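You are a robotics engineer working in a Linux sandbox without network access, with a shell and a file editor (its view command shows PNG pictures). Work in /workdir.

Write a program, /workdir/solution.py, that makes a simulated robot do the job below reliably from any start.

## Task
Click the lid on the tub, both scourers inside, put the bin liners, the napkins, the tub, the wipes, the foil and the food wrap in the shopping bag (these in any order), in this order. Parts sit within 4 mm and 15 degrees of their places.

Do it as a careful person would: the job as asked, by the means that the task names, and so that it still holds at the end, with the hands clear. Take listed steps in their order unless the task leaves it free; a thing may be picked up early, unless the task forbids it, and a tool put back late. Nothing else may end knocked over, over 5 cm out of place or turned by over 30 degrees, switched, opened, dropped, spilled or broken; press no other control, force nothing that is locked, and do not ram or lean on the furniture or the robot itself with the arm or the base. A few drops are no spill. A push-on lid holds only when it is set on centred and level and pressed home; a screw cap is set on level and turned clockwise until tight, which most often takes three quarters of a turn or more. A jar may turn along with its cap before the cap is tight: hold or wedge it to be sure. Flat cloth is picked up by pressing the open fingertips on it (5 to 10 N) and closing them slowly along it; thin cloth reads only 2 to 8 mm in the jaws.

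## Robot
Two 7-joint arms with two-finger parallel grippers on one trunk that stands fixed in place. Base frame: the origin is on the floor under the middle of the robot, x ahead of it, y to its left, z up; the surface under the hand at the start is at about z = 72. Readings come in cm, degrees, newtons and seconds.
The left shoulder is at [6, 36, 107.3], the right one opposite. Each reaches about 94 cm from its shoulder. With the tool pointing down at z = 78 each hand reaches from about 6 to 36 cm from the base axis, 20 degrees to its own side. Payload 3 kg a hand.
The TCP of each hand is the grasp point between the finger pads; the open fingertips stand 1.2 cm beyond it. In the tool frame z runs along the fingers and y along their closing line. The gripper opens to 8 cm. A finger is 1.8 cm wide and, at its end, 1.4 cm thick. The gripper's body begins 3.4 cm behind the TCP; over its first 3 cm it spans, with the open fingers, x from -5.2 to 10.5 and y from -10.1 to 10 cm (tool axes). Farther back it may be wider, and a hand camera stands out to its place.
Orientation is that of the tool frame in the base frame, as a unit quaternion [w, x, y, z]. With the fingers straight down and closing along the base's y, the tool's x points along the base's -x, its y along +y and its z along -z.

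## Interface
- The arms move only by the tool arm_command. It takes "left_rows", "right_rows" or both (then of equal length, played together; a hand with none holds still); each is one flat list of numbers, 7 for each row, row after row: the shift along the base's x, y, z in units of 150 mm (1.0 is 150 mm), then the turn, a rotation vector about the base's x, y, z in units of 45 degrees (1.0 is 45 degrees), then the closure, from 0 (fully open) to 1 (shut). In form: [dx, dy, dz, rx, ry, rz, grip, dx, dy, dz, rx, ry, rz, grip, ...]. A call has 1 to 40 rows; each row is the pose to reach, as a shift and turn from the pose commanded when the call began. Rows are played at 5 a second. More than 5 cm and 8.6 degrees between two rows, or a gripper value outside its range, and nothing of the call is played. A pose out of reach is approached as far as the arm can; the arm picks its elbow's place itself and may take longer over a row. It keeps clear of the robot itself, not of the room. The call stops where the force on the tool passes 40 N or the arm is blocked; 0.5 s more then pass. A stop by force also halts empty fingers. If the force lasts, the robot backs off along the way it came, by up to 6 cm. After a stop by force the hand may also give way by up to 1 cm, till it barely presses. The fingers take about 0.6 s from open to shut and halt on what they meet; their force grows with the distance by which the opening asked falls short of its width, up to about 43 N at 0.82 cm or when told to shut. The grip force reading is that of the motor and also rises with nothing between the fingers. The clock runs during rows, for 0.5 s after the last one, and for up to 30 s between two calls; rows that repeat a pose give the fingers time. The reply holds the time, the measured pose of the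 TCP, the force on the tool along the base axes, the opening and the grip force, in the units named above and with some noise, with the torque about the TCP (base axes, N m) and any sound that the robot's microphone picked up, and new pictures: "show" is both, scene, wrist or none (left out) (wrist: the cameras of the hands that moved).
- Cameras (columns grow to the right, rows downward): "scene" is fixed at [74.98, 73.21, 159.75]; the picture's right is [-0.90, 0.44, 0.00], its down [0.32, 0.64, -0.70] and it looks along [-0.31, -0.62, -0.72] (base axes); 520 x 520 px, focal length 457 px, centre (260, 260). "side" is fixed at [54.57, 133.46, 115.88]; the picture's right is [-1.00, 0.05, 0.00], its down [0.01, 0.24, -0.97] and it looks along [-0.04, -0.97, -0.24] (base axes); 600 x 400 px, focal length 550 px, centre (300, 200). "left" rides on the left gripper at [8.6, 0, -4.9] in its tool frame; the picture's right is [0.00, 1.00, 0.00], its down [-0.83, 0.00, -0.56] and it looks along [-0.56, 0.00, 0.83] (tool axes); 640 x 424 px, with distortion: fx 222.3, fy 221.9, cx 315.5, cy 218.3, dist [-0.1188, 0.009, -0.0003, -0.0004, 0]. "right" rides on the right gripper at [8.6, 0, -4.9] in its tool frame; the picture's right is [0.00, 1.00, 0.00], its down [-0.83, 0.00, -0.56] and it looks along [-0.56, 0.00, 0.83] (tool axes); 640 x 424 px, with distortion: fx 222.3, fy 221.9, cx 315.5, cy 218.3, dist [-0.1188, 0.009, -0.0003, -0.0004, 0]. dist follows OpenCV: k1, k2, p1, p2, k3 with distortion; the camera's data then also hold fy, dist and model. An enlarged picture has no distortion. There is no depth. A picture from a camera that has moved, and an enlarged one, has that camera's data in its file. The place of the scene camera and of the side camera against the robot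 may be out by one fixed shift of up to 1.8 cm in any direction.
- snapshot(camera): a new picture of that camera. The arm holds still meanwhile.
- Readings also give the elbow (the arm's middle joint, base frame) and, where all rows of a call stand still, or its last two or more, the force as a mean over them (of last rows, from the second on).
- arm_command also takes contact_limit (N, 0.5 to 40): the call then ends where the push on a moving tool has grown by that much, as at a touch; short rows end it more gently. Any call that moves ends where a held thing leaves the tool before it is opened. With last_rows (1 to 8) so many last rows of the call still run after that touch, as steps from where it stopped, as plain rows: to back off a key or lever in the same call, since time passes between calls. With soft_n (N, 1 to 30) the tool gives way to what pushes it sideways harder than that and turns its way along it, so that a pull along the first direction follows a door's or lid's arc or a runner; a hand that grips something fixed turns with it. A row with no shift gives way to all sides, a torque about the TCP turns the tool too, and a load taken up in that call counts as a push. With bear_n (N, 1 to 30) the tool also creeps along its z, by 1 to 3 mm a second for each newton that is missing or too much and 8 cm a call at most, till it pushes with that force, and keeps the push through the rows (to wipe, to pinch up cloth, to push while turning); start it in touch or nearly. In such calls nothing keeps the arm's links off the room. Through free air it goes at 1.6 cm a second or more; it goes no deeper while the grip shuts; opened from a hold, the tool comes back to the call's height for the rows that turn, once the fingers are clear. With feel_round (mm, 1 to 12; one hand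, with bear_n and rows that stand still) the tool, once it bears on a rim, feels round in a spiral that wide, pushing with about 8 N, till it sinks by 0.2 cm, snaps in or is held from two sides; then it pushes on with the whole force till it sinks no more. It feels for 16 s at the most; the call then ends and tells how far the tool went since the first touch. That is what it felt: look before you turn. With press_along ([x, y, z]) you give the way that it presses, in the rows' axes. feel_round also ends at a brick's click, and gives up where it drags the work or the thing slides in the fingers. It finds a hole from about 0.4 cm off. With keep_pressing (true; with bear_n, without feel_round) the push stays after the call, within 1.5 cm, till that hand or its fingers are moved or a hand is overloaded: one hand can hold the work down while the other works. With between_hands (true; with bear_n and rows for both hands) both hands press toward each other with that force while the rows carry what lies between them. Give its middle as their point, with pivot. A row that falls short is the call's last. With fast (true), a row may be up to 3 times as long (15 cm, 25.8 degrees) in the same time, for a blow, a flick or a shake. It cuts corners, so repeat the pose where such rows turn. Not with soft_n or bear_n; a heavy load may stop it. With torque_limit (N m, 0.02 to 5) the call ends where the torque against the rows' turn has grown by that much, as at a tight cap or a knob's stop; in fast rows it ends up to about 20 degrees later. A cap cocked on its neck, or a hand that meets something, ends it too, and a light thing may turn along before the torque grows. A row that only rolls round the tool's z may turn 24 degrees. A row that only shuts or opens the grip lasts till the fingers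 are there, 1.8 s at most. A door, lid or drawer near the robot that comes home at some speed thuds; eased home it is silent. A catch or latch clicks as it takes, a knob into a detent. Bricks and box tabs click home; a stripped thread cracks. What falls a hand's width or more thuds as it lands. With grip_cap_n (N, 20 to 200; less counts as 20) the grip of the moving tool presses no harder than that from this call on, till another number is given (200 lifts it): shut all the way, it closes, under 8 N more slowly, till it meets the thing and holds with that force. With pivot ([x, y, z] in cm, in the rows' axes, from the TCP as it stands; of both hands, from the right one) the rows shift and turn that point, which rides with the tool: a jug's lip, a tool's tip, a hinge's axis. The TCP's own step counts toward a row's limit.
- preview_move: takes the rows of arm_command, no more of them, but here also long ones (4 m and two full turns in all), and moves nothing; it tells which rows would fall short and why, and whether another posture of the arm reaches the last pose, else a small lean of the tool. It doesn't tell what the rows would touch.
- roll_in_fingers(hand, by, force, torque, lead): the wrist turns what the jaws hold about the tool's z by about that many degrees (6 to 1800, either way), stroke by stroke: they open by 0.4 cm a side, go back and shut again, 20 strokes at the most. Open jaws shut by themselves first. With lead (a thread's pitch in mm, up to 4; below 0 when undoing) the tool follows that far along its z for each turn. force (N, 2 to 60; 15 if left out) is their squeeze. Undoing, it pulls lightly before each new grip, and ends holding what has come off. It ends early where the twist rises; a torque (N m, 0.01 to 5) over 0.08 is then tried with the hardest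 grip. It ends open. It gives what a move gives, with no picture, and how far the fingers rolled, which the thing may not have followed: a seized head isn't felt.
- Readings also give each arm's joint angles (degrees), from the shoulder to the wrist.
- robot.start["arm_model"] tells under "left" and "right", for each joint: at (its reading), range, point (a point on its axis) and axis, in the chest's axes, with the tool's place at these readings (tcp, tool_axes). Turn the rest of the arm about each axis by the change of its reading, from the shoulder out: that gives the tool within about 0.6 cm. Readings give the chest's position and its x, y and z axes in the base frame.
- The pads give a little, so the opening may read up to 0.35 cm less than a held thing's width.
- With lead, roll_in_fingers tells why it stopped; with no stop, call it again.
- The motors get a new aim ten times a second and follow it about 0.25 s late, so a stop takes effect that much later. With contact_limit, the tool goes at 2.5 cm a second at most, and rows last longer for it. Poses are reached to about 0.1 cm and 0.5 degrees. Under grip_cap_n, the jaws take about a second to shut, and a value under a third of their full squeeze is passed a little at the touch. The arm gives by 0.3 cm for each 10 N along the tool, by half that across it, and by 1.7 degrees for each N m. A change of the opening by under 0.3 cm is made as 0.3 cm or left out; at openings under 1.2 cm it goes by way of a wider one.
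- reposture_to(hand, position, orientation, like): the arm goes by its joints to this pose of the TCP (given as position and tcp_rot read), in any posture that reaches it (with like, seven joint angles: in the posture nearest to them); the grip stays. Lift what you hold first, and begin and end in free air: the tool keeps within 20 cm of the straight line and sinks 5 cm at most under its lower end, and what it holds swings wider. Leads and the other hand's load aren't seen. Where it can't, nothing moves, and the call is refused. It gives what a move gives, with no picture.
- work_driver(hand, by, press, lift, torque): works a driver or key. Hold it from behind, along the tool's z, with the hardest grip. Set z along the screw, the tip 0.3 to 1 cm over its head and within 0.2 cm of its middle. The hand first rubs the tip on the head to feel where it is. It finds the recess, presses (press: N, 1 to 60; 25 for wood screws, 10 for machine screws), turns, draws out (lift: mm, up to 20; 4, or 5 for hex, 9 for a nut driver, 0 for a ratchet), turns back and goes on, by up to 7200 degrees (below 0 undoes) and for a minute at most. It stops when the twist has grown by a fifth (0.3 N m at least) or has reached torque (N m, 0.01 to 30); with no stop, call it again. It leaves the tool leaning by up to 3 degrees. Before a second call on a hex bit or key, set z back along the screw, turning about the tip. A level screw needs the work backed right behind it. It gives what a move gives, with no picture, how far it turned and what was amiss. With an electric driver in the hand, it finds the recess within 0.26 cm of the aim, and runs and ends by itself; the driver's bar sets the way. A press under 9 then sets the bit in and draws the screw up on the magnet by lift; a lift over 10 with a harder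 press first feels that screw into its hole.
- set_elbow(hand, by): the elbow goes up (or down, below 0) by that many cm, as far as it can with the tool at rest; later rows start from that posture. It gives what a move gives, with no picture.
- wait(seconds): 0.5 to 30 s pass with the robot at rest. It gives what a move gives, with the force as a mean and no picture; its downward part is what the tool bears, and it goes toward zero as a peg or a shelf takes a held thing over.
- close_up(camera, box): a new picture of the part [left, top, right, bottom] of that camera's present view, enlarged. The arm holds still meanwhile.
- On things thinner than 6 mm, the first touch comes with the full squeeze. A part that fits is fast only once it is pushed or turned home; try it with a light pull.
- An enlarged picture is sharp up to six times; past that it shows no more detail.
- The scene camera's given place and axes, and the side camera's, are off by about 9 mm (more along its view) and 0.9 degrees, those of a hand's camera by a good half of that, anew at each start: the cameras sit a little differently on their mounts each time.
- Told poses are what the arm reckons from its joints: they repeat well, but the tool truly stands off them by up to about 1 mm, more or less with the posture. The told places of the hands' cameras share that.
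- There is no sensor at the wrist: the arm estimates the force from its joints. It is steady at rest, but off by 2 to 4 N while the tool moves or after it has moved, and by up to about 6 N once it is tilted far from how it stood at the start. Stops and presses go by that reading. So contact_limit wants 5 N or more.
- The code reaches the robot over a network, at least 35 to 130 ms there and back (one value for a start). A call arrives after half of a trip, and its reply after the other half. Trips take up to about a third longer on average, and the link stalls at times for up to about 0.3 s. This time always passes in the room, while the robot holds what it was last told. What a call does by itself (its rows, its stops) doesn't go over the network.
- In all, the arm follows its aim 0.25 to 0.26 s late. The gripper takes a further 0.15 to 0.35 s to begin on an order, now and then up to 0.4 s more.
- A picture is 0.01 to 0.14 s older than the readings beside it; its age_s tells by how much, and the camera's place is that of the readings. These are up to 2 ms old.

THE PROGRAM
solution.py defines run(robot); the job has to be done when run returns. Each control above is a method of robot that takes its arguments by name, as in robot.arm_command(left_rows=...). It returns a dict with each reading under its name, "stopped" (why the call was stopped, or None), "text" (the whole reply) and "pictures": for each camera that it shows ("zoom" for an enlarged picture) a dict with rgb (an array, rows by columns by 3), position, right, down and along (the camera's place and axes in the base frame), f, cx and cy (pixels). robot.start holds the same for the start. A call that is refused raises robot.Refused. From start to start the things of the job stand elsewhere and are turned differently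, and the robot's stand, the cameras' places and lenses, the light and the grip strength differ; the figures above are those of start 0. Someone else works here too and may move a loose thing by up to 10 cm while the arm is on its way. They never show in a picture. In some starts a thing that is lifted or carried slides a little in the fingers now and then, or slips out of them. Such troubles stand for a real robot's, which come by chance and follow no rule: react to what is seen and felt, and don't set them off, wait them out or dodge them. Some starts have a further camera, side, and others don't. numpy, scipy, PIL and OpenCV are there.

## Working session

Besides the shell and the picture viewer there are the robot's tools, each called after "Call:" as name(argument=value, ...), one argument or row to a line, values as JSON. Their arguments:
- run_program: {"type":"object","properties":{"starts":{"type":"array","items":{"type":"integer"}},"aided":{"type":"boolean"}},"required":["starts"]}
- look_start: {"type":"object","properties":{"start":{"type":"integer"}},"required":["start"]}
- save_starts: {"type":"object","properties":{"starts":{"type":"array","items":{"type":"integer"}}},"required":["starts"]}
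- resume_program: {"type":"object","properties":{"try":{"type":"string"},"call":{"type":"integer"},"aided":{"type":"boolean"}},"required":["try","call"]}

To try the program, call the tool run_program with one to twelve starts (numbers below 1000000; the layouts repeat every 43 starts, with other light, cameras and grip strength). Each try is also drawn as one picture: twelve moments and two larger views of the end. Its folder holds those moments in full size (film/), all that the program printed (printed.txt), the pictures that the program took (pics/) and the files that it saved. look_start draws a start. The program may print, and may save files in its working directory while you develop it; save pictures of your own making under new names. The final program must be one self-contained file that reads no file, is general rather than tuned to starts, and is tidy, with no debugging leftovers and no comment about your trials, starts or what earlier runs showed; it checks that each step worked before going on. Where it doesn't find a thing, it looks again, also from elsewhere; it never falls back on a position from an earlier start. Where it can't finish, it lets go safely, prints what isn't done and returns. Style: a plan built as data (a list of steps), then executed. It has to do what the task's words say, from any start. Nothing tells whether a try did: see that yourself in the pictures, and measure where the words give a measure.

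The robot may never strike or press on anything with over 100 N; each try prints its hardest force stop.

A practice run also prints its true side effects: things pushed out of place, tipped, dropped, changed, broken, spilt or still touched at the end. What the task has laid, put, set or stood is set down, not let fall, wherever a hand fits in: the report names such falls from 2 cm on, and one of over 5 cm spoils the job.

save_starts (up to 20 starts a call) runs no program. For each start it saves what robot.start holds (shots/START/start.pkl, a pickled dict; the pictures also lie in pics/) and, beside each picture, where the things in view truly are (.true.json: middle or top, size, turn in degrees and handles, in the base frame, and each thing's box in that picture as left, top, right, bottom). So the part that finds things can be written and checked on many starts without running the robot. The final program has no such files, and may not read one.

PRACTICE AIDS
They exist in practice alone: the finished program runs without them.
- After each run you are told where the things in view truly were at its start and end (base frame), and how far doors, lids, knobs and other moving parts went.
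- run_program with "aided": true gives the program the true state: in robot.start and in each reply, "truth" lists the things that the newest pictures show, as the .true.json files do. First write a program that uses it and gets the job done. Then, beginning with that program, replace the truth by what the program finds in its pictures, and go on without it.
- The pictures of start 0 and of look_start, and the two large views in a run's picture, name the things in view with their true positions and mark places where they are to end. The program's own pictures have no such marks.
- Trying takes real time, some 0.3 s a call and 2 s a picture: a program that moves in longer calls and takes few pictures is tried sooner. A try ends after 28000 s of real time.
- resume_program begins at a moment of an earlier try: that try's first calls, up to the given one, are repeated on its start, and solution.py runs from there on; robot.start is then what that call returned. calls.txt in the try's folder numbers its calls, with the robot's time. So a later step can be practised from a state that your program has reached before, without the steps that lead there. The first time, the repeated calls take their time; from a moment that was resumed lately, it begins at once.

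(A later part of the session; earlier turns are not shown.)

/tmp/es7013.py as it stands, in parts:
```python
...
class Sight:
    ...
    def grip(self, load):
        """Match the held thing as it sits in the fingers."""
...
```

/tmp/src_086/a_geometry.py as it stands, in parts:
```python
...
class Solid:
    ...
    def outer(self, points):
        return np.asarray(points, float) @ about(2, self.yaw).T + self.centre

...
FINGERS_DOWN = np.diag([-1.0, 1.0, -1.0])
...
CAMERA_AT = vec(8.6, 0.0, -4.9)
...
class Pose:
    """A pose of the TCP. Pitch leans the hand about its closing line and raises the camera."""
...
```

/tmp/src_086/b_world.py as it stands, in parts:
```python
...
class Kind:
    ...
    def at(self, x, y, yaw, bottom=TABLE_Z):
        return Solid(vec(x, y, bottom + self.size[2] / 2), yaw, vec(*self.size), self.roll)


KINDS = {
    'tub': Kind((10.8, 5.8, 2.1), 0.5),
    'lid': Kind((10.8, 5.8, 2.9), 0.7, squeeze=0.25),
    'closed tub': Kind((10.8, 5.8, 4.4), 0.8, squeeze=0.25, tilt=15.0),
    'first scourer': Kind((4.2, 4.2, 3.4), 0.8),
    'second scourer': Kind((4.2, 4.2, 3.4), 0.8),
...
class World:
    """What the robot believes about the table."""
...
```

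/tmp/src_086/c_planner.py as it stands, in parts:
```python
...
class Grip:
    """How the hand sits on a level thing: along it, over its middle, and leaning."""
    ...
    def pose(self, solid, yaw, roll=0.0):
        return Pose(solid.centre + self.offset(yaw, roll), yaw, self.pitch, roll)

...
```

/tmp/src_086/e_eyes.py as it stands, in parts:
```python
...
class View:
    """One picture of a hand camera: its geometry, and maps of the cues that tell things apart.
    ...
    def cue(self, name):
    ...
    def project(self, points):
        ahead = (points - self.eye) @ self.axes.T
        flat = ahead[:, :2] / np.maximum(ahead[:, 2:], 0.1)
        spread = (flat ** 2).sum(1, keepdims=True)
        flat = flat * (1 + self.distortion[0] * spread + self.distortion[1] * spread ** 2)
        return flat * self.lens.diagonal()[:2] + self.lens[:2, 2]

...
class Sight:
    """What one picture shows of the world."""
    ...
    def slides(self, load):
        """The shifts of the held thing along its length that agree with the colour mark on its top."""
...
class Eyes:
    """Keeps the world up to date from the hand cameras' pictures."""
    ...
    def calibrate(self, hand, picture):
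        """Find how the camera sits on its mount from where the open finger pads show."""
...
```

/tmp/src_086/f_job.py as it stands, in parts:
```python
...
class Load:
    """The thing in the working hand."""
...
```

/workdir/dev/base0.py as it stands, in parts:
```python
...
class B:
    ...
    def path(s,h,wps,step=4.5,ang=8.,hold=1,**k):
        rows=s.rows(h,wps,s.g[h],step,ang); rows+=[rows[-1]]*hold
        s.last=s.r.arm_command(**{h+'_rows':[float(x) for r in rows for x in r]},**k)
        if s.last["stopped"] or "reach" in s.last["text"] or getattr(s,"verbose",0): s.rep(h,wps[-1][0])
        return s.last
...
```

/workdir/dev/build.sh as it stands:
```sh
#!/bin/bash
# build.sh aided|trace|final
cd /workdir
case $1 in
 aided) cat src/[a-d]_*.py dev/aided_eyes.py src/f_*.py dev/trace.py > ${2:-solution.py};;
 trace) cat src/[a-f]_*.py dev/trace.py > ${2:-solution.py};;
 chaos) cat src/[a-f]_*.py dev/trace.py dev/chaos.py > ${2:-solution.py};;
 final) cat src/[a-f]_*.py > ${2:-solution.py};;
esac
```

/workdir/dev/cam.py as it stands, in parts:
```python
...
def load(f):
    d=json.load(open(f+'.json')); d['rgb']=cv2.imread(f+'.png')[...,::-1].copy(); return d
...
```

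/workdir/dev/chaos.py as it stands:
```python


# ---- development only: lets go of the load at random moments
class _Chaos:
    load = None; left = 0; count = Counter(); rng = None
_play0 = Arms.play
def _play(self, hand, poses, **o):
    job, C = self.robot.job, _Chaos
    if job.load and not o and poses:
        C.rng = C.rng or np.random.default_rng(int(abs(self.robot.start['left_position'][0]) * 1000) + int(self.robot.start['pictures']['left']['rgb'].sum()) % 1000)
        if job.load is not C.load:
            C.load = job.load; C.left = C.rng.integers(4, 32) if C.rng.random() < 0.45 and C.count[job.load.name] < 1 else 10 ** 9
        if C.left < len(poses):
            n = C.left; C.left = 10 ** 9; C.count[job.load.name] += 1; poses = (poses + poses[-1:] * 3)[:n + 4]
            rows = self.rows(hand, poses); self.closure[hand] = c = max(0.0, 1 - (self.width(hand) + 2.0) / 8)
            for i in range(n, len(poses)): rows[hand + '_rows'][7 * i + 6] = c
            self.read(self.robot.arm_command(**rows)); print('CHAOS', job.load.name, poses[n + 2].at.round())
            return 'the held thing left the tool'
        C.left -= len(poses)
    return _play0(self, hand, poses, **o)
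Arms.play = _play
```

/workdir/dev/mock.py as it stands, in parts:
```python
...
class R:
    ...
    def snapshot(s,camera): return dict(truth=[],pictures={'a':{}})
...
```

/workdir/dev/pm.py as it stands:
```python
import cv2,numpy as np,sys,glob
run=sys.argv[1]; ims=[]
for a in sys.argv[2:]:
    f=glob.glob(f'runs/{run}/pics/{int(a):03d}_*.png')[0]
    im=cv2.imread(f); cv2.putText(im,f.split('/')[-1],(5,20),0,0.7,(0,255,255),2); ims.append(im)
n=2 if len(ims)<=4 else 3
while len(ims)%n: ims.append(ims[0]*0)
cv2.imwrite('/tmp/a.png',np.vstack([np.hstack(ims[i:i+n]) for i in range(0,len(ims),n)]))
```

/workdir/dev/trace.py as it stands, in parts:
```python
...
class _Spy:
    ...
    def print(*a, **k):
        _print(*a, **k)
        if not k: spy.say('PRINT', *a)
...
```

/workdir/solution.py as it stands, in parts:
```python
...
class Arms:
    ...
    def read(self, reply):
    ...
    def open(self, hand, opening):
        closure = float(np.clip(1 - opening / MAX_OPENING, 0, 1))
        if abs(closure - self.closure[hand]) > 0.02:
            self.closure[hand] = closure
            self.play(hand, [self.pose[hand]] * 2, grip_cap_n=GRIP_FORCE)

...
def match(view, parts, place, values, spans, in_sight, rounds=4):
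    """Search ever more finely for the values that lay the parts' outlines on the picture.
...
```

View /tmp/a.png

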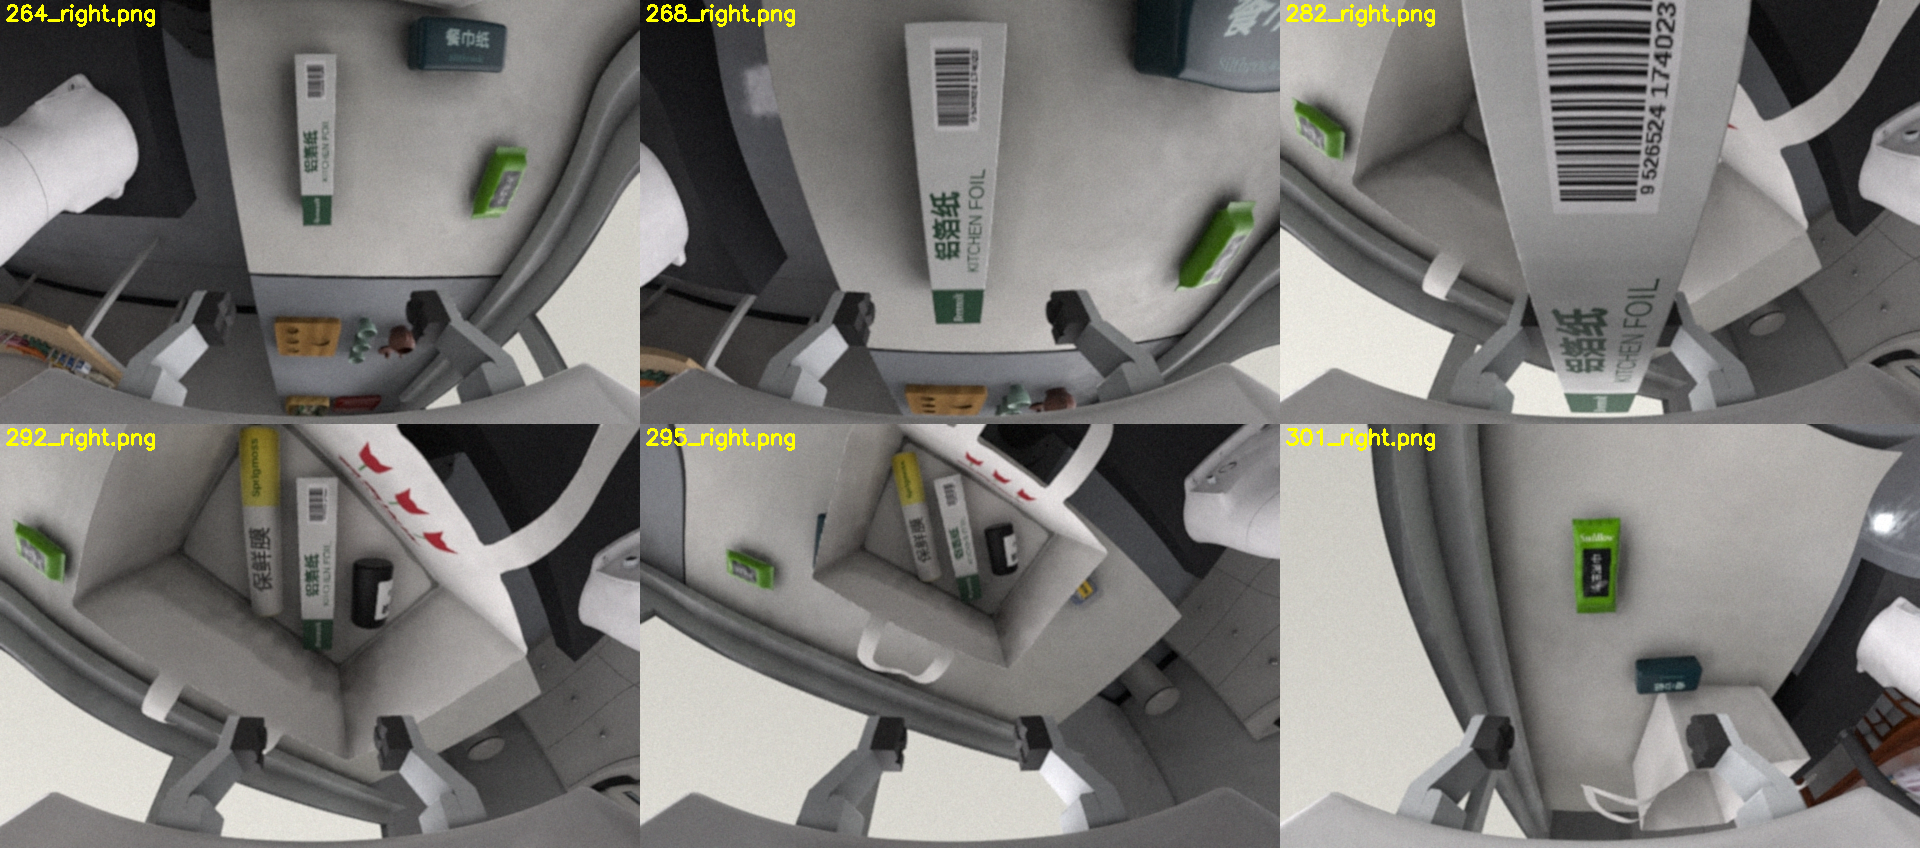

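```bash
cd /workdir; python3 dev/pm.py 086_start1011 310 320 327 330; cat dev/trace.py; cat dev/lg.sh
```

```text
# ---- development only: log of calls, pictures and beliefs
import pickle as _pickle, time as _time
class _Spy:
    def __init__(s, robot):
        s._r = robot; s.start = robot.start; s.Refused = robot.Refused; s.n = 0; s.shots = []; s.log = open('log.txt', 'w'); s.t = 0; s.job = None
    def __getattr__(s, name):
        f = getattr(s._r, name)
        def call(**k):
            s.n += 1
            try: r = f(**k)
            except s.Refused as e:
                s.say('REFUSED', name, e); raise
            s.t = r.get('time', s.t)
            if name == 'arm_command':
                h = 'left' if 'left_rows' in k else 'right'
                extra = [x[:160] for x in r['text'].split('\n') if not x.startswith(('left_', 'right_', 'time', 'chest', 'truth', 'stops so', 'left joints', 'right joints')) and 'joints allow' not in x]
                s.say(h[0], len(k[h + '_rows']) // 7, r[h + '_position'], 'F', r[h + '_contact_force'], 'w', r[h + '_grip_width'], 'ff', r[h + '_finger_force'], 'q', [round(x) for x in r[h + '_joint angles']], {a: b for a, b in k.items() if 'rows' not in a and 'cap' not in a} or '', *extra)
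            elif name == 'reposture_to':
                s.say('REPOSTURE', k['hand'], r[k['hand'] + '_joint angles'], r['stopped'])
            elif name == 'preview_move':
                if 'fall short' in r['text']: s.say('preview', r['text'][:300].replace('\n', ' | '))
            elif name in ('snapshot', 'close_up'):
                j = s.job; h = k['camera']
                s.shots.append(dict(n=s.n, t=s.t, hand=h, truth=r.get('truth'), step=s.step, pose=dict(vars(j.arms.pose[h])), width=j.arms.width(h),
                    load=j.load and (j.load.name, dict(vars(j.load.grip))), seated=dict(j.world.seated), packed={n: dict(vars(j.world.from_bag(x))) for n, x in j.world.packed.items()},
                    loose={n: dict(vars(x)) for n, x in j.world.loose.items()}, bag=j.world.bag and dict(vars(j.world.bag)), cam={a: b for a, b in list(r['pictures'].values())[0].items() if a != 'rgb'}))
            return r
        return call
    def say(s, *a):
        print(f'#{s.n} t={s.t}', *a, file=s.log, flush=True)
_run, _attempt, _print, _observe = run, Job.attempt, print, Eyes.observe
def _attempt2(self, action, *arguments):
    spy = self.arms.robot; spy.job = self; spy.step = action.__name__ + ' ' + str(list(arguments)); spy.say('=====', spy.step)
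    return _attempt(self, action, *arguments)
Job.attempt = _attempt2
def _observe2(self, hand, load=None, picture=None):
    w = self.world; state = lambda: {**w.loose, **{'@' + n: x for n, x in w.packed.items()}, 'bag': w.bag, 'table': w.table}
    before = state(); dr = w.drooping; g = load and load.grip; t = _time.process_time(); r = _observe(self, hand, load, picture); spy = self.robot; out = []
    truth = (spy.shots[-1]['truth'] if not picture else None) or []
    for n, x in state().items():
        if x is before.get(n) or (x and before.get(n) and np.linalg.norm(x.centre - before[n].centre) < .05 and x.doubt == before[n].doubt): continue
        if n[0] == '@': x = w.from_bag(x)
        key = {'lid': 'tub lid', 'closed tub': 'tub', 'first scourer': 'steel scourer', 'second scourer': 'steel scourer', 'bag': 'shopping bag'}.get(n.strip('@'), n.strip('@'))
        e = min([np.linalg.norm((x.centre - q['centre'] + ([.7, 0, 0] if n == 'bag' else 0))[:2]) for q in truth if q['name'] == key], default=None)
        out.append(f"{n[:8]} " + ('LOST' if x.doubt == LOST else f"({x.centre[0]:.1f},{x.centre[1]:.1f},{x.yaw:.0f}) d{x.doubt:.2f}" + ('' if e is None else f" e{e:.2f}" + '!!' * bool(e > .5 + x.doubt))))
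    spy.say(f'seen {_time.process_time() - t:.1f}s', '; '.join(out), dict(w.seated) if not w.covered and w.seated else '', f'droop {w.drooping}' if w.drooping != dr else '', f'GRIP {g.along} -> {load.grip.along:.2f}' if load and load.grip is not g else '')
    if not picture:
        spy.shots[-1].update(mount=np.median(self.mountings[hand] or [np.zeros(4)], axis=0), table=w.table and dict(vars(w.table)), covered=w.covered); _pickle.dump(spy.shots, open('shots.pkl', 'wb'))
    return r
Eyes.observe = _observe2
def _moved(self, hand, name):
    known = self.world.loose[name]; f = self.look(hand).track(name, known); s = self.robot.shots[-1]
    s.update(mount=np.median(self.mountings[hand] or [np.zeros(4)], axis=0), table=dict(vars(self.world.table)), covered=self.world.covered)
    d = np.linalg.norm(f.solid.centre - known.centre)
    self.robot.say('LASTLOOK', name, f'| merit {f.merit:.2f} seen {f.seen:.2f} doubt {f.solid.doubt:.2f} shift {d:.2f}')
    return f.merit < POOR_MATCH or f.is_sure and d > 0.9
Eyes.has_moved = _moved
def _wrap(cls, name, fmt):
    f = getattr(cls, name)
    def g(self, *a, **k):
        t = _time.process_time(); r = f(self, *a, **k); self.arms.robot.say(name, f'{_time.process_time() - t:.1f}s', fmt(a, r)); return r
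    setattr(cls, name, g)
def _p(p): return f'{p.at.round(1)} y{p.yaw:.0f} p{p.pitch:.0f} r{p.roll:.0f}'
def _w(w): return w and f'{w.hand} c{w.cost:.1f} {_p(w.end)} o{w.opening:.1f} {w.grip and round(w.grip.along, 2)} step{(w.hover.at - w.end.at)[:2].round(1)}'
_wrap(Planner, 'transfer', lambda a, r: f'{a[0]} {_w(r)}')
_wrap(Planner, 'placement', lambda a, r: f'{a[0]} {_w(r)}')
_wrap(Planner, 'shove', lambda a, r: f'{a[0]} {r and _w(r[0])} {r and r[1].round(1)}')
_wrap(Planner, 'free_spots', lambda a, r: f'{a[0]} {a[2]} {len(r)}')
_wrap(Planner, 'handle_arc', lambda a, r: r and f'{r[0]} {_p(r[1][1])} {_p(r[1][-2])}')
_wrap(Planner, 'viewpoint', lambda a, r: r and f'{r[0]} {_p(r[1])}')
def run(robot):
    global print
    spy = _Spy(robot)
    def print(*a, **k):
        _print(*a, **k)
        if not k: spy.say('PRINT', *a)
    _run(spy)
    _print('end', spy.t)
#!/bin/bash
# lg.sh run_start [from-call] [to-call]: the log without plain moves
awk -v a=${2:-0} -v b=${3:-99999} '{n=substr($1,2)+0} n>=a && n<=b' /workdir/runs/${1/_/_start}/log.txt | if [ -z "$ALL" ]; then awk '!($3=="l"||$3=="r") || /stopped|heard/'; else cat; fi | cut -c1-${W:-230}
```

View /tmp/a.png

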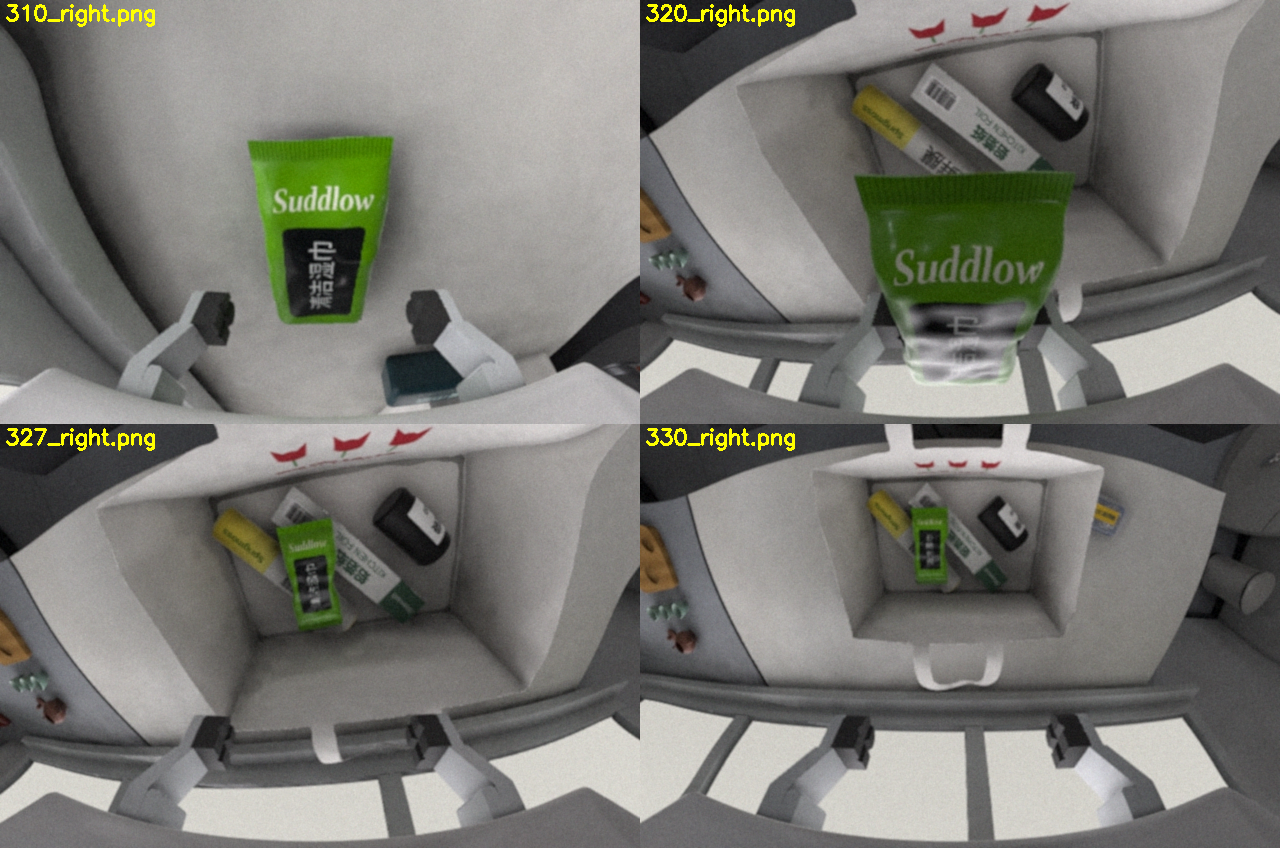

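```bash
cd /workdir; for f in runs/*/log.txt; do d=$(dirname $f); if ! grep -q CHAOS $d/solution.py 2>/dev/null; then grep -H -E "left the tool|slipped out" $f | grep -v "PRINT Setback: the .* hand stopped" | sed 's/runs\///; s/\/log.txt//; s/ q \[[^]]*\]//' | cut -c1-190; fi; done | awk -F: '{split($1,a,"_"); if (a[1]+0>=30) print}' | head -70
```

```text
040_start0:#288 t=397.8 r 2 [78.67, -22.65, 74.77] F [1.6, 0.0, -0.9] w 4.39 ff 2.7  stopped in row 2 (right hand): the held thing left the tool; the commanded pose is now the measured one
040_start0:#325 t=443.6 r 19 [50.58, -4.56, 98.0] F [-1.2, -0.5, -1.4] w 4.71 ff 2.8  stopped in row 19 (right hand): the held thing left the tool; the commanded pose is now the measured one
040_start8:#274 t=361.1 r 2 [73.85, -13.92, 74.86] F [3.3, 2.3, 0.7] w 4.32 ff 3.6  stopped in row 2 (right hand): the held thing left the tool; the commanded pose is now the measured one
041_start1:#278 t=372.0 r 2 [60.99, -35.05, 74.81] F [-1.6, 0.6, 0.5] w 4.42 ff 2.9  stopped in row 2 (right hand): the held thing left the tool; the commanded pose is now the measured one
041_start1:#311 t=410.8 r 3 [54.37, -56.81, 74.46] F [0.1, 0.2, -2.3] w 4.71 ff 4.5  stopped in row 1 (right hand): the held thing left the tool; the commanded pose is now the measured one
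041_start3:#317 t=444.6 r 8 [68.33, -26.37, 76.16] F [-2.6, 0.7, -1.2] w 4.43 ff 2.4 {'contact_limit': 8} stopped in row 1 (right hand): the held thing left the tool; the commanded pose is n
041_start4:#283 t=399.8 r 11 [64.64, 7.73, 89.78] F [1.8, 0.4, 0.3] w 4.4 ff 2.0  stopped in row 4 (right hand): the held thing left the tool; the commanded pose is now the measured one
041_start5:#351 t=437.5 r 3 [64.9, -68.84, 81.21] F [-1.3, 1.4, -2.6] w 4.71 ff 4.5  stopped in row 3 (right hand): the held thing left the tool; the commanded pose is now the measured one
041_start6:#257 t=323.9 l 3 [60.93, 35.35, 79.24] F [-0.4, 0.9, 0.3] w 5.53 ff 0.1  stopped in row 3 (left hand): the held thing left the tool; the commanded pose is now the measured one
041_start6:#257 t=323.9 PRINT Setback: the closed tub slipped out
042_start10:#297 t=371.1 l 6 [65.92, 6.7, 83.23] F [0.3, 0.4, -1.3] w 4.41 ff 2.9  stopped in row 1 (left hand): the held thing left the tool; the commanded pose is now the measured one
042_start10:#325 t=404.6 l 2 [53.61, 6.92, 73.96] F [-0.3, -0.3, 0.2] w 4.06 ff 6.4  stopped in row 2 (left hand): the held thing left the tool; the commanded pose is now the measured one
042_start11:#353 t=484.3 r 2 [69.79, -49.83, 74.32] F [0.5, 0.9, 1.0] w 4.84 ff 3.6  stopped in row 2 (right hand): the held thing left the tool; the commanded pose is now the measured one
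042_start13:#98 t=129.8 PRINT Setback: the lid slipped out
042_start14:#163 t=214.6 l 2 [68.82, 25.0, 74.34] F [-1.5, -0.6, 1.2] w 5.3 ff 23.0  stopped in row 2 (left hand): the held thing left the tool; the commanded pose is now the measured one
042_start14:#364 t=496.1 r 2 [72.45, -21.62, 74.73] F [0.2, 0.8, 1.1] w 4.35 ff 3.0  stopped in row 2 (right hand): the held thing left the tool; the commanded pose is now the measured one
042_start14:#396 t=532.1 r 2 [68.73, -40.47, 74.07] F [0.3, 1.7, 2.4] w 4.69 ff 5.2  stopped in row 2 (right hand): the held thing left the tool; the commanded pose is now the measured one
042_start15:#31 t=41.4 l 6 [66.36, 37.41, 77.02] F [1.5, 0.2, 0.9] w 1.27 ff 0.0  stopped in row 6 (left hand): the held thing left the tool; the commanded pose is now the measured one
042_start15:#314 t=413.1 r 2 [89.44, -45.26, 74.03] F [1.3, -2.8, 1.1] w 4.02 ff 7.2  stopped in row 2 (right hand): the held thing left the tool; the commanded pose is now the measured one
042_start15:#317 t=416.8 PRINT Setback: the wipes slipped out
042_start16:#81 t=106.1 l 2 [41.09, 11.63, 74.33] F [0.1, 0.3, 3.0] w 5.28 ff 28.7  stopped in row 2 (left hand): the held thing left the tool; the commanded pose is now the measured one
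042_start9:#573 t=818.8 r 2 [89.13, -16.7, 75.09] F [0.2, 2.3, 2.0] w 4.4 ff 3.2  stopped in row 1 (right hand): the held thing left the tool; the commanded pose is now the measured one
042_start9:#611 t=857.5 r 2 [77.63, -16.29, 74.82] F [2.6, 1.5, 1.8] w 4.4 ff 2.7  stopped in row 2 (right hand): the held thing left the tool; the commanded pose is now the measured one
045_start10:#293 t=362.6 l 3 [65.88, 6.72, 80.34] F [0.8, -0.5, -2.8] w 4.42 ff 3.4  stopped in row 2 (left hand): the held thing left the tool; the commanded pose is now the measured one
045_start10:#294 t=363.2 l 2 [65.9, 6.65, 81.13] F [0.1, 0.3, -1.8] w 4.42 ff 3.0  stopped in row 2 (left hand): the held thing left the tool; the commanded pose is now the measured one
045_start15:#71 t=87.0 l 2 [54.87, 35.85, 74.19] F [0.8, 0.7, -0.8] w 5.37 ff 20.1  stopped in row 2 (left hand): the held thing left the tool; the commanded pose is now the measured one
045_start15:#236 t=320.1 r 3 [88.02, -36.63, 77.46] F [0.8, -0.7, -0.1] w 4.7 ff 3.7  stopped in row 3 (right hand): the held thing left the tool; the commanded pose is now the measured one
045_start16:#81 t=105.5 l 2 [41.11, 11.66, 74.21] F [-0.4, 0.8, 1.9] w 5.28 ff 28.9  stopped in row 2 (left hand): the held thing left the tool; the commanded pose is now the measured one
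045_start16:#253 t=356.9 r 2 [57.53, -66.81, 74.0] F [0.4, -0.7, 0.6] w 4.71 ff 5.3  stopped in row 2 (right hand): the held thing left the tool; the commanded pose is now the measured one
045_start19:#82 t=98.9 l 2 [57.39, 39.85, 74.22] F [-1.7, -2.3, 1.3] w 5.26 ff 29.1  stopped in row 2 (left hand): the held thing left the tool; the commanded pose is now the measured one
045_start19:#268 t=345.1 r 2 [62.95, -39.46, 74.03] F [0.4, 1.3, 0.9] w 4.72 ff 4.8  stopped in row 2 (right hand): the held thing left the tool; the commanded pose is now the measured one
045_start19:#300 t=382.3 r 2 [80.03, -18.09, 74.82] F [1.0, 1.0, -2.1] w 4.36 ff 3.1  stopped in row 1 (right hand): the held thing left the tool; the commanded pose is now the measured one
045_start20:#92 t=122.8 l 2 [31.04, 22.12, 74.23] F [0.2, -0.1, 0.5] w 5.63 ff 3.4  stopped in row 2 (left hand): the held thing left the tool; the commanded pose is now the measured one
045_start20:#287 t=403.5 r 2 [63.3, -22.28, 74.77] F [2.2, 1.2, 0.3] w 4.32 ff 3.5  stopped in row 2 (right hand): the held thing left the tool; the commanded pose is now the measured one
045_start21:#110 t=133.0 l 2 [51.12, 41.98, 74.31] F [0.0, 0.3, 2.4] w 5.38 ff 22.8  stopped in row 2 (left hand): the held thing left the tool; the commanded pose is now the measured one
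045_start21:#282 t=371.9 r 2 [54.69, -42.87, 74.0] F [0.0, 1.2, 2.2] w 4.6 ff 5.8  stopped in row 2 (right hand): the held thing left the tool; the commanded pose is now the measured one
045_start22:#237 t=316.1 r 2 [67.07, -41.18, 73.97] F [-1.6, 3.0, 0.4] w 4.7 ff 4.5  stopped in row 2 (right hand): the held thing left the tool; the commanded pose is now the measured one
045_start22:#296 t=383.5 r 3 [58.83, -26.12, 81.59] F [-0.2, 2.4, -1.7] w 4.42 ff 3.1  stopped in row 3 (right hand): the held thing left the tool; the commanded pose is now the measured one
045_start23:#287 t=380.7 r 3 [65.22, -30.6, 77.99] F [-0.4, 0.2, 0.2] w 4.43 ff 2.8  stopped in row 3 (right hand): the held thing left the tool; the commanded pose is now the measured one
045_start9:#84 t=115.7 l 2 [79.21, 24.27, 74.52] F [-0.5, 1.2, 1.5] w 5.96 ff 15.2  stopped in row 2 (left hand): the held thing left the tool; the commanded pose is now the measured one
045_start9:#293 t=409.2 r 2 [66.81, -30.43, 73.94] F [2.4, 0.6, 1.2] w 4.03 ff 6.3  stopped in row 2 (right hand): the held thing left the tool; the commanded pose is now the measured one
045_start9:#344 t=467.3 r 3 [89.15, -16.78, 78.73] F [1.4, 3.1, 1.0] w 4.4 ff 2.7  stopped in row 3 (right hand): the held thing left the tool; the commanded pose is now the measured one
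048_start19:#305 t=393.7 r 2 [62.91, -39.39, 74.02] F [0.8, 0.6, 0.1] w 4.72 ff 4.8  stopped in row 2 (right hand): the held thing left the tool; the commanded pose is now the measured one
048_start19:#340 t=432.5 r 2 [80.09, -18.18, 74.86] F [2.6, 0.1, 1.1] w 4.36 ff 3.1  stopped in row 1 (right hand): the held thing left the tool; the commanded pose is now the measured one
048_start23:#302 t=391.4 r 2 [65.21, -30.62, 74.82] F [0.4, -0.4, 2.9] w 4.36 ff 3.8  stopped in row 1 (right hand): the held thing left the tool; the commanded pose is now the measured one
048_start25:#79 t=91.6 l 2 [74.23, 15.17, 74.13] F [-2.1, -1.7, 0.3] w 5.64 ff 5.1  stopped in row 2 (left hand): the held thing left the tool; the commanded pose is now the measured one
048_start25:#257 t=318.4 r 2 [59.35, -47.81, 74.07] F [0.0, -1.7, 2.3] w 4.65 ff 4.9  stopped in row 2 (right hand): the held thing left the tool; the commanded pose is now the measured one
048_start26:#149 t=193.2 l 2 [63.43, 28.22, 74.23] F [0.0, 0.5, -1.0] w 5.25 ff 28.2  stopped in row 2 (left hand): the held thing left the tool; the commanded pose is now the measured one
048_start27:#276 t=404.5 r 2 [59.18, -65.96, 73.93] F [-1.0, 2.2, -0.4] w 4.03 ff 7.2  stopped in row 2 (right hand): the held thing left the tool; the commanded pose is now the measured one
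048_start28:#90 t=115.0 l 2 [46.33, 33.4, 74.21] F [1.2, 1.9, 0.6] w 5.36 ff 22.0  stopped in row 2 (left hand): the held thing left the tool; the commanded pose is now the measured one
052_start24:#93 t=111.9 l 2 [53.04, 40.2, 74.24] F [-1.7, 2.0, 0.9] w 5.54 ff 20.2  stopped in row 2 (left hand): the held thing left the tool; the commanded pose is now the measured one
052_start24:#271 t=340.8 r 3 [82.91, -40.38, 74.21] F [-0.7, -0.3, 0.9] w 4.06 ff 6.6  stopped in row 1 (right hand): the held thing left the tool; the commanded pose is now the measured one
052_start24:#272 t=342.0 PRINT Setback: the wipes slipped out
052_start24:#383 t=478.0 r 2 [71.85, -29.27, 74.81] F [-0.8, 0.8, 0.3] w 4.42 ff 3.3  stopped in row 2 (right hand): the held thing left the tool; the commanded pose is now the measured one
052_start26:#317 t=431.2 r 2 [83.73, -33.87, 74.78] F [1.0, 0.3, 0.1] w 4.35 ff 3.0  stopped in row 2 (right hand): the held thing left the tool; the commanded pose is now the measured one
052_start69:#26 t=49.7 PRINT Setback: the tub slipped out
052_start69:#120 t=172.1 l 2 [63.65, 28.19, 74.22] F [-1.3, -0.4, 0.2] w 5.41 ff 1.9  stopped in row 2 (left hand): the held thing left the tool; the commanded pose is now the measured one
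053_start43:#266 t=362.0 r 3 [79.47, -46.44, 74.49] F [-1.0, -0.2, -0.3] w 4.7 ff 4.2  stopped in row 1 (right hand): the held thing left the tool; the commanded pose is now the measured one
053_start43:#300 t=404.0 r 2 [78.67, -22.78, 74.85] F [0.1, 0.3, 0.6] w 4.4 ff 3.2  stopped in row 1 (right hand): the held thing left the tool; the commanded pose is now the measured one
053_start44:#255 t=336.9 r 2 [54.45, -56.81, 73.98] F [-2.1, 0.5, 0.2] w 4.72 ff 5.3  stopped in row 2 (right hand): the held thing left the tool; the commanded pose is now the measured one
053_start46:#77 t=88.7 l 2 [39.76, 34.34, 74.22] F [-0.9, -1.2, 0.2] w 5.34 ff 26.5  stopped in row 2 (left hand): the held thing left the tool; the commanded pose is now the measured one
053_start46:#251 t=324.4 r 2 [69.08, -47.74, 73.98] F [0.0, -1.6, 0.4] w 4.7 ff 4.4  stopped in row 2 (right hand): the held thing left the tool; the commanded pose is now the measured one
053_start46:#379 t=477.5 r 2 [39.38, 24.69, 74.18] F [-1.3, 0.3, 1.0] w 5.66 ff 5.2  stopped in row 2 (right hand): the held thing left the tool; the commanded pose is now the measured one
053_start47:#250 t=324.1 r 3 [81.5, -22.15, 80.23] F [0.3, 2.3, -2.2] w 4.73 ff 3.9  stopped in row 3 (right hand): the held thing left the tool; the commanded pose is now the measured one
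053_start50:#77 t=103.6 l 2 [64.07, 24.32, 74.2] F [-1.3, -0.5, 0.6] w 5.3 ff 24.7  stopped in row 2 (left hand): the held thing left the tool; the commanded pose is now the measured one
053_start50:#216 t=314.9 PRINT Setback: the foil slipped out
053_start50:#276 t=388.9 r 6 [57.17, -50.12, 98.08] F [-1.5, 0.7, 1.3] w 4.68 ff 0.0  stopped in row 6 (right hand): the held thing left the tool; the commanded pose is now the measured one
053_start50:#296 t=409.9 r 2 [51.89, -52.24, 74.03] F [-1.1, -1.0, 0.3] w 4.69 ff 4.3  stopped in row 2 (right hand): the held thing left the tool; the commanded pose is now the measured one
053_start51:#293 t=381.4 r 6 [55.88, -36.64, 92.98] F [-0.2, 1.6, 0.2] w 4.77 ff 3.0  stopped in row 5 (right hand): the held thing left the tool; the commanded pose is now the measured one
053_start52:#305 t=430.4 r 2 [66.83, -30.56, 74.05] F [-1.0, -2.5, 2.9] w 4.71 ff 5.0  stopped in row 2 (right hand): the held thing left the tool; the commanded pose is now the measured one
```

```bash
cd /workdir; cat > /tmp/sl.py <<'EOF'
import glob,re,os
for f in sorted(glob.glob('runs/*/log.txt')):
    d=os.path.dirname(f); n=int(d[5:8])
    if n<40: continue
    src=open(d+'/solution.py').read() if os.path.exists(d+'/solution.py') else ''
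    if 'CHAOS' in src or '_S = ' in src: continue
    L=open(f).read().split('\n'); held=None; step=''
    for i,l in enumerate(L):
        if '=====' in l: step=l.split('=====')[1]
        m=re.match(r'#(\d+) t=([\d.]+) ([lr]) (\d+) \[([^\]]*)\] F \[[^\]]*\] w ([\d.]+) ff ([-\d.]+)',l)
        if not m: continue
        t,w,ff=float(m[2]),float(m[6]),float(m[7]); p=[round(float(x)) for x in m[5].split(',')]
        h= ff>1.2 and w>3
        if h and not held: held=(t,p,w)
        if held and not h:
            nxt=' '.join(L[i:i+4])
            if ('slipped out' in nxt or ('left the tool' in l)) and 'Setback' in nxt:
                print(d[5:],step[:32],'pick',held[1],'lost',p,'dt %.1f'%(t-held[0]),'rows',m[4], 'STOP' if 'left the tool' in l else '')
            held=None
EOF
python3 /tmp/sl.py; grep -l -E "slipped|left the tool" runs/07[12]*/printed.txt runs/086*/printed.txt
```

```text
041_start6  put_in_bag ['closed tub'] pick [61, 35, 76] lost [61, 35, 79] dt 1.5 rows 3 STOP
042_start13  set_lid_on [] pick [45, 34, 74] lost [45, 33, 78] dt 1.2 rows 3 
042_start15  seat_scourer [1] pick [51, 22, 75] lost [66, 37, 77] dt 8.0 rows 6 STOP
042_start15  put_in_bag ['wipes'] pick [89, -45, 74] lost [89, -45, 81] dt 3.7 rows 3 
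052_start24  put_in_bag ['wipes'] pick [83, -40, 74] lost [83, -40, 78] dt 1.7 rows 3 
052_start69  seat_scourer [1] pick [67, 13, 74] lost [66, 13, 77] dt 1.2 rows 3 
053_start50  put_in_bag ['foil'] pick [37, -39, 75] lost [36, -39, 79] dt 1.2 rows 3 
053_start50  put_in_bag ['wipes'] pick [57, -50, 74] lost [57, -50, 98] dt 4.7 rows 6 STOP
054_start63  put_in_bag ['foil'] pick [34, -40, 75] lost [39, -40, 81] dt 2.6 rows 6 STOP
054_start65  put_in_bag ['wipes'] pick [67, -41, 74] lost [67, -41, 81] dt 2.5 rows 3 STOP
054_start65  put_in_bag ['closed tub'] pick [35, 21, 76] lost [35, 21, 79] dt 1.4 rows 3 STOP
054_start66  put_in_bag ['foil'] pick [36, -37, 75] lost [42, -42, 98] dt 4.9 rows 6 STOP
054_start66  put_in_bag ['foil'] pick [46, -43, 75] lost [46, -27, 98] dt 6.0 rows 9 STOP
063_start107  put_in_bag ['closed tub'] pick [51, 31, 76] lost [51, 31, 83] dt 2.5 rows 3 STOP
063_start98  put_in_bag ['foil'] pick [53, -40, 75] lost [53, -40, 79] dt 1.2 rows 3 STOP
068_start110  set_lid_on [] pick [60, 45, 74] lost [58, 30, 83] dt 5.7 rows 11 STOP
068_start113  put_in_bag ['foil'] pick [37, -63, 75] lost [37, -63, 79] dt 1.4 rows 3 STOP
069_start129  put_in_bag ['closed tub'] pick [80, 26, 76] lost [80, 26, 79] dt 1.3 rows 3 STOP
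069_start134  seat_scourer [1] pick [54, 8, 74] lost [55, 8, 81] dt 5.2 rows 9 STOP
069_start135  put_in_bag ['foil'] pick [42, -32, 75] lost [42, -40, 94] dt 4.8 rows 6 STOP
069_start138  set_lid_on [] pick [81, 24, 75] lost [81, 25, 78] dt 3.2 rows 3 STOP
070_start141  put_in_bag ['foil'] pick [53, -41, 75] lost [53, -41, 79] dt 1.1 rows 3 
073_start90123  seat_scourer [1] pick [44, 12, 74] lost [44, 12, 77] dt 1.2 rows 3 STOP
075_start34567  put_in_bag ['foil'] pick [30, -51, 75] lost [38, -48, 98] dt 8.8 rows 17 STOP
075_start81  put_in_bag ['foil'] pick [30, -51, 75] lost [37, -51, 82] dt 3.1 rows 6 STOP
079_start34567  set_lid_on [] pick [56, 27, 74] lost [56, 27, 78] dt 1.2 rows 3 
079_start34567  put_in_bag ['wipes'] pick [53, -60, 74] lost [53, -61, 78] dt 1.2 rows 3 
084_start250  put_in_bag ['foil'] pick [46, -32, 75] lost [47, -32, 92] dt 3.7 rows 6 STOP
084_start250  put_in_bag ['wipes'] pick [80, -44, 74] lost [80, -44, 77] dt 1.1 rows 3 STOP
runs/071_start37/printed.txt
runs/072_start34567/printed.txt
runs/072_start5001/printed.txt
runs/072_start90123/printed.txt
runs/086_start1007/printed.txt
runs/086_start1008/printed.txt
runs/086_start1011/printed.txt
```

```bash
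cd /workdir; cat > solution.py <<'EOF'
def run(robot):
    def show(r):
        print({k: r[k] for k in ('time','left_position','left_tcp_rot','left_grip_width','left_finger_force','left_contact_force')})
        for q in r.get('truth') or []:
            if 'tub' in q['name'] or 'scourer' in q['name']: print('   ', {k: v for k, v in q.items() if k != 'box'})
    show(robot.start)
    show(robot.snapshot(camera='left'))
    show(robot.snapshot(camera='scene'))
    robot.close_up(camera='scene', box=[200,150,400,350])
EOF
cat runs/086_start1007/pics/126_left.json | head -c 700
```

```text
{"position": [68.06, 38.32, 85.85], "right": [0.064, -0.998, 0.0029], "down": [-0.6509, -0.0395, 0.7582], "along": [-0.7565, -0.0504, -0.652], "f": 222.3, "cx": 315.5, "cy": 218.3, "fy": 221.9, "dist": [-0.1188, 0.009, -0.0003, -0.0004, 0], "model": "radial", "age_s": 0.051}
```

Call:
resume_program(
  try="086_start1007",
  call=107,
  aided=true,
)

```text
start 1007: the program crashed; ended at 132 s after 1 calls; force stops 0; side effects: wool lid is still touched; picture: runs/087_start1007/film.png
truly, at the start (base frame, cm): tub middle [60.7, 37.8, 73.0], turned 3.0 degrees; steel scourer middle [45.9, 40.1, 73.7], turned -108.0 degrees; steel scourer middle [46.6, 24.4, 73.7], turned 115.0 degrees; tub lid middle [68.0, 16.0, 73.4], turned -17.0 degrees; bin liners middle [48.0, 49.8, 74.6], turned -109.0 degrees; shopping bag middle [47.4, 1.0, 79.2]; napkins middle [67.0, -13.0, 74.1], turned 151.0 degrees; wipes middle [63.4, -40.2, 73.6], turned -93.0 degrees; foil middle [39.7, -31.8, 74.1], turned -84.0 degrees; food wrap middle [49.3, -26.9, 74.1], turned 7.0 degrees
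truly, at the end (base frame, cm): tub middle [60.4, 37.6, 73.0], turned 4.0 degrees; steel scourer middle [58.0, 37.4, 74.1], turned -138.0 degrees; steel scourer middle [62.8, 37.7, 74.1], turned 29.0 degrees; tub lid middle [58.5, 37.5, 82.3], turned 4.0 degrees; bin liners middle [48.0, 49.8, 74.6], turned -109.0 degrees; shopping bag middle [47.4, 1.0, 79.3]; napkins middle [67.0, -13.0, 74.1], turned 151.0 degrees; wipes middle [63.4, -40.2, 73.6], turned -93.0 degrees; foil middle [39.7, -31.8, 74.1], turned -84.0 degrees; food wrap middle [49.3, -26.9, 74.1], turned 7.0 degrees
{'time': 131.8, 'left_position': [58.45, 37.46, 83.47], 'left_tcp_rot': [0.001, 0.991, 0.032, -0.129], 'left_grip_width': 5.63, 'left_finger_force': 5.0, 'left_contact_force': [0.8, 1.4, -0.5]}
    {'name': 'tub', 'centre': [60.4, 37.6, 73.0], 'size': [10.8, 5.8, 2.1], 'yaw': 4.0, 'tilt': 0, 'foot_top_z': [72.0, 74.1]}
    {'name': 'steel scourer', 'centre': [58.0, 37.4, 74.1], 'size': [4.2, 4.2, 3.4], 'yaw': -138.0, 'tilt': 0, 'foot_top_z': [72.4, 75.8]}
    {'name': 'steel scourer', 'centre': [62.8, 37.7, 74.1], 'size': [4.2, 4.2, 3.4], 'yaw': 29.0, 'tilt': 0, 'foot_top_z': [72.4, 75.8]}
    {'name': 'tub lid', 'centre': [58.5, 37.4, 82.3], 'size': [10.8, 5.8, 2.9], 'yaw': 4.0, 'tilt': 0, 'foot_top_z': [80.8, 83.8]}
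Traceback (most recent call last):
  File "solution.py", line 7, in run
    show(robot.snapshot(camera='left'))
    ~~~~^^^^^^^^^^^^^^^^^^^^^^^^^^^^^^^
  File "solution.py", line 3, in show
    print({k: r[k] for k in ('time','left_position','left_tcp_rot','left_grip_width','left_finger_force','left_contact_force')})
              ~^^^
KeyError: 'time'
```

```bash
cd /workdir; dev/build.sh final /tmp/sol.py; cat > /tmp/sl2.py <<'EOF'
import sys,json; sys.path.insert(0,'/tmp')
from sol import *
from PIL import Image
def pic(run,n,hand):
    p=json.load(open(f'/workdir/runs/{run}/pics/{n:03d}_{hand}.json')); p={k:(np.array(v) if isinstance(v,list) else v) for k,v in p.items()}
    p['rgb']=np.array(Image.open(f'/workdir/runs/{run}/pics/{n:03d}_{hand}.png').convert('RGB')); return p
def pose_of(p,hand):
    C=np.array([[0,1,0],[-0.83,0,-0.56],[-0.56,0,0.83]]); C=C/np.linalg.norm(C,axis=1,keepdims=True)
    R=np.array([p['right'],p['down'],p['along']]).T@C
    yaw,roll,pitch=(Rotation.from_matrix(R)*Rotation.from_matrix(FINGERS_DOWN.T)).as_euler('ZXY',degrees=True)
    return Pose(p['position']-R@CAMERA_AT,yaw,pitch,roll)
class A: pass
def mounts(run,ns,hand):
    a=A(); a.pose={}; e=Eyes(None,World(),a)
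    for n in ns:
        p=pic(run,n,hand); a.pose[hand]=pose_of(p,hand); e.calibrate(hand,p)
    return np.median(e.mountings[hand],axis=0)
if __name__=='__main__':
    run='086_start1007'; m=mounts(run,(14,18,23),'left'); print(m)
    for n in (123,126):
        p=pic(run,n,'left'); pose=pose_of(p,'left'); print(pose)
        v=View(p,pose,m); load=Load('lid',KINDS['lid'].at(0,0,0),Grip(0,0.75,round(pose.pitch)))
        s=Sight(v,World(),5.63,load); print(s.slides(load).round(1))
        solid=load.grip.held(load.solid,pose); im=p['rgb'][...,::-1].copy(); K=4
        im=cv2.resize(im,None,fx=K,fy=K,interpolation=cv2.INTER_CUBIC)
        for q in v.project(solid.outer([(x,y,1.45) for x in (-2.45,0,2.45) for y in (-1.1,1.1)])): cv2.circle(im,tuple((q*K+K/2).astype(int)),4,(0,0,255),-1)
        c=cv2.resize((v.cue('amber')*255).astype(np.uint8),None,fx=K,fy=K)
        cv2.imwrite(f'/tmp/b{n}.png',np.hstack([im[280*K:400*K,240*K:400*K],cv2.cvtColor(c,8)[280*K:400*K,240*K:400*K]]))
    cv2.imwrite('/tmp/a.png',np.vstack([cv2.imread(f'/tmp/b{n}.png') for n in (123,126)]))
EOF
OMP_NUM_THREADS=1 python3 /tmp/sl2.py
```

```text
[ 0.22010127  0.11114982 -0.03266342  0.19910542]
Pose(at=array([60.80324408, 37.72708825, 83.38155823]), yaw=np.float64(-176.27235527836743), pitch=np.float64(-15.288578170504897), roll=np.float64(0.22482612236457472))
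[-2.8 -2.7 -2.6 -2.5 -2.4 -2.3 -2.2 -2.1 -2.  -1.9 -1.8 -1.7 -1.6 -1.5
 -1.4]
Pose(at=array([58.49190855, 37.69950893, 83.39288428]), yaw=np.float64(-176.3316173488908), pitch=np.float64(-15.296729780731058), roll=np.float64(0.16682841416061378))
[-2.8 -2.7 -2.6 -2.5 -2.4 -2.3 -2.2 -2.1 -2.  -1.9 -1.8 -1.7 -1.6 -1.5]
```

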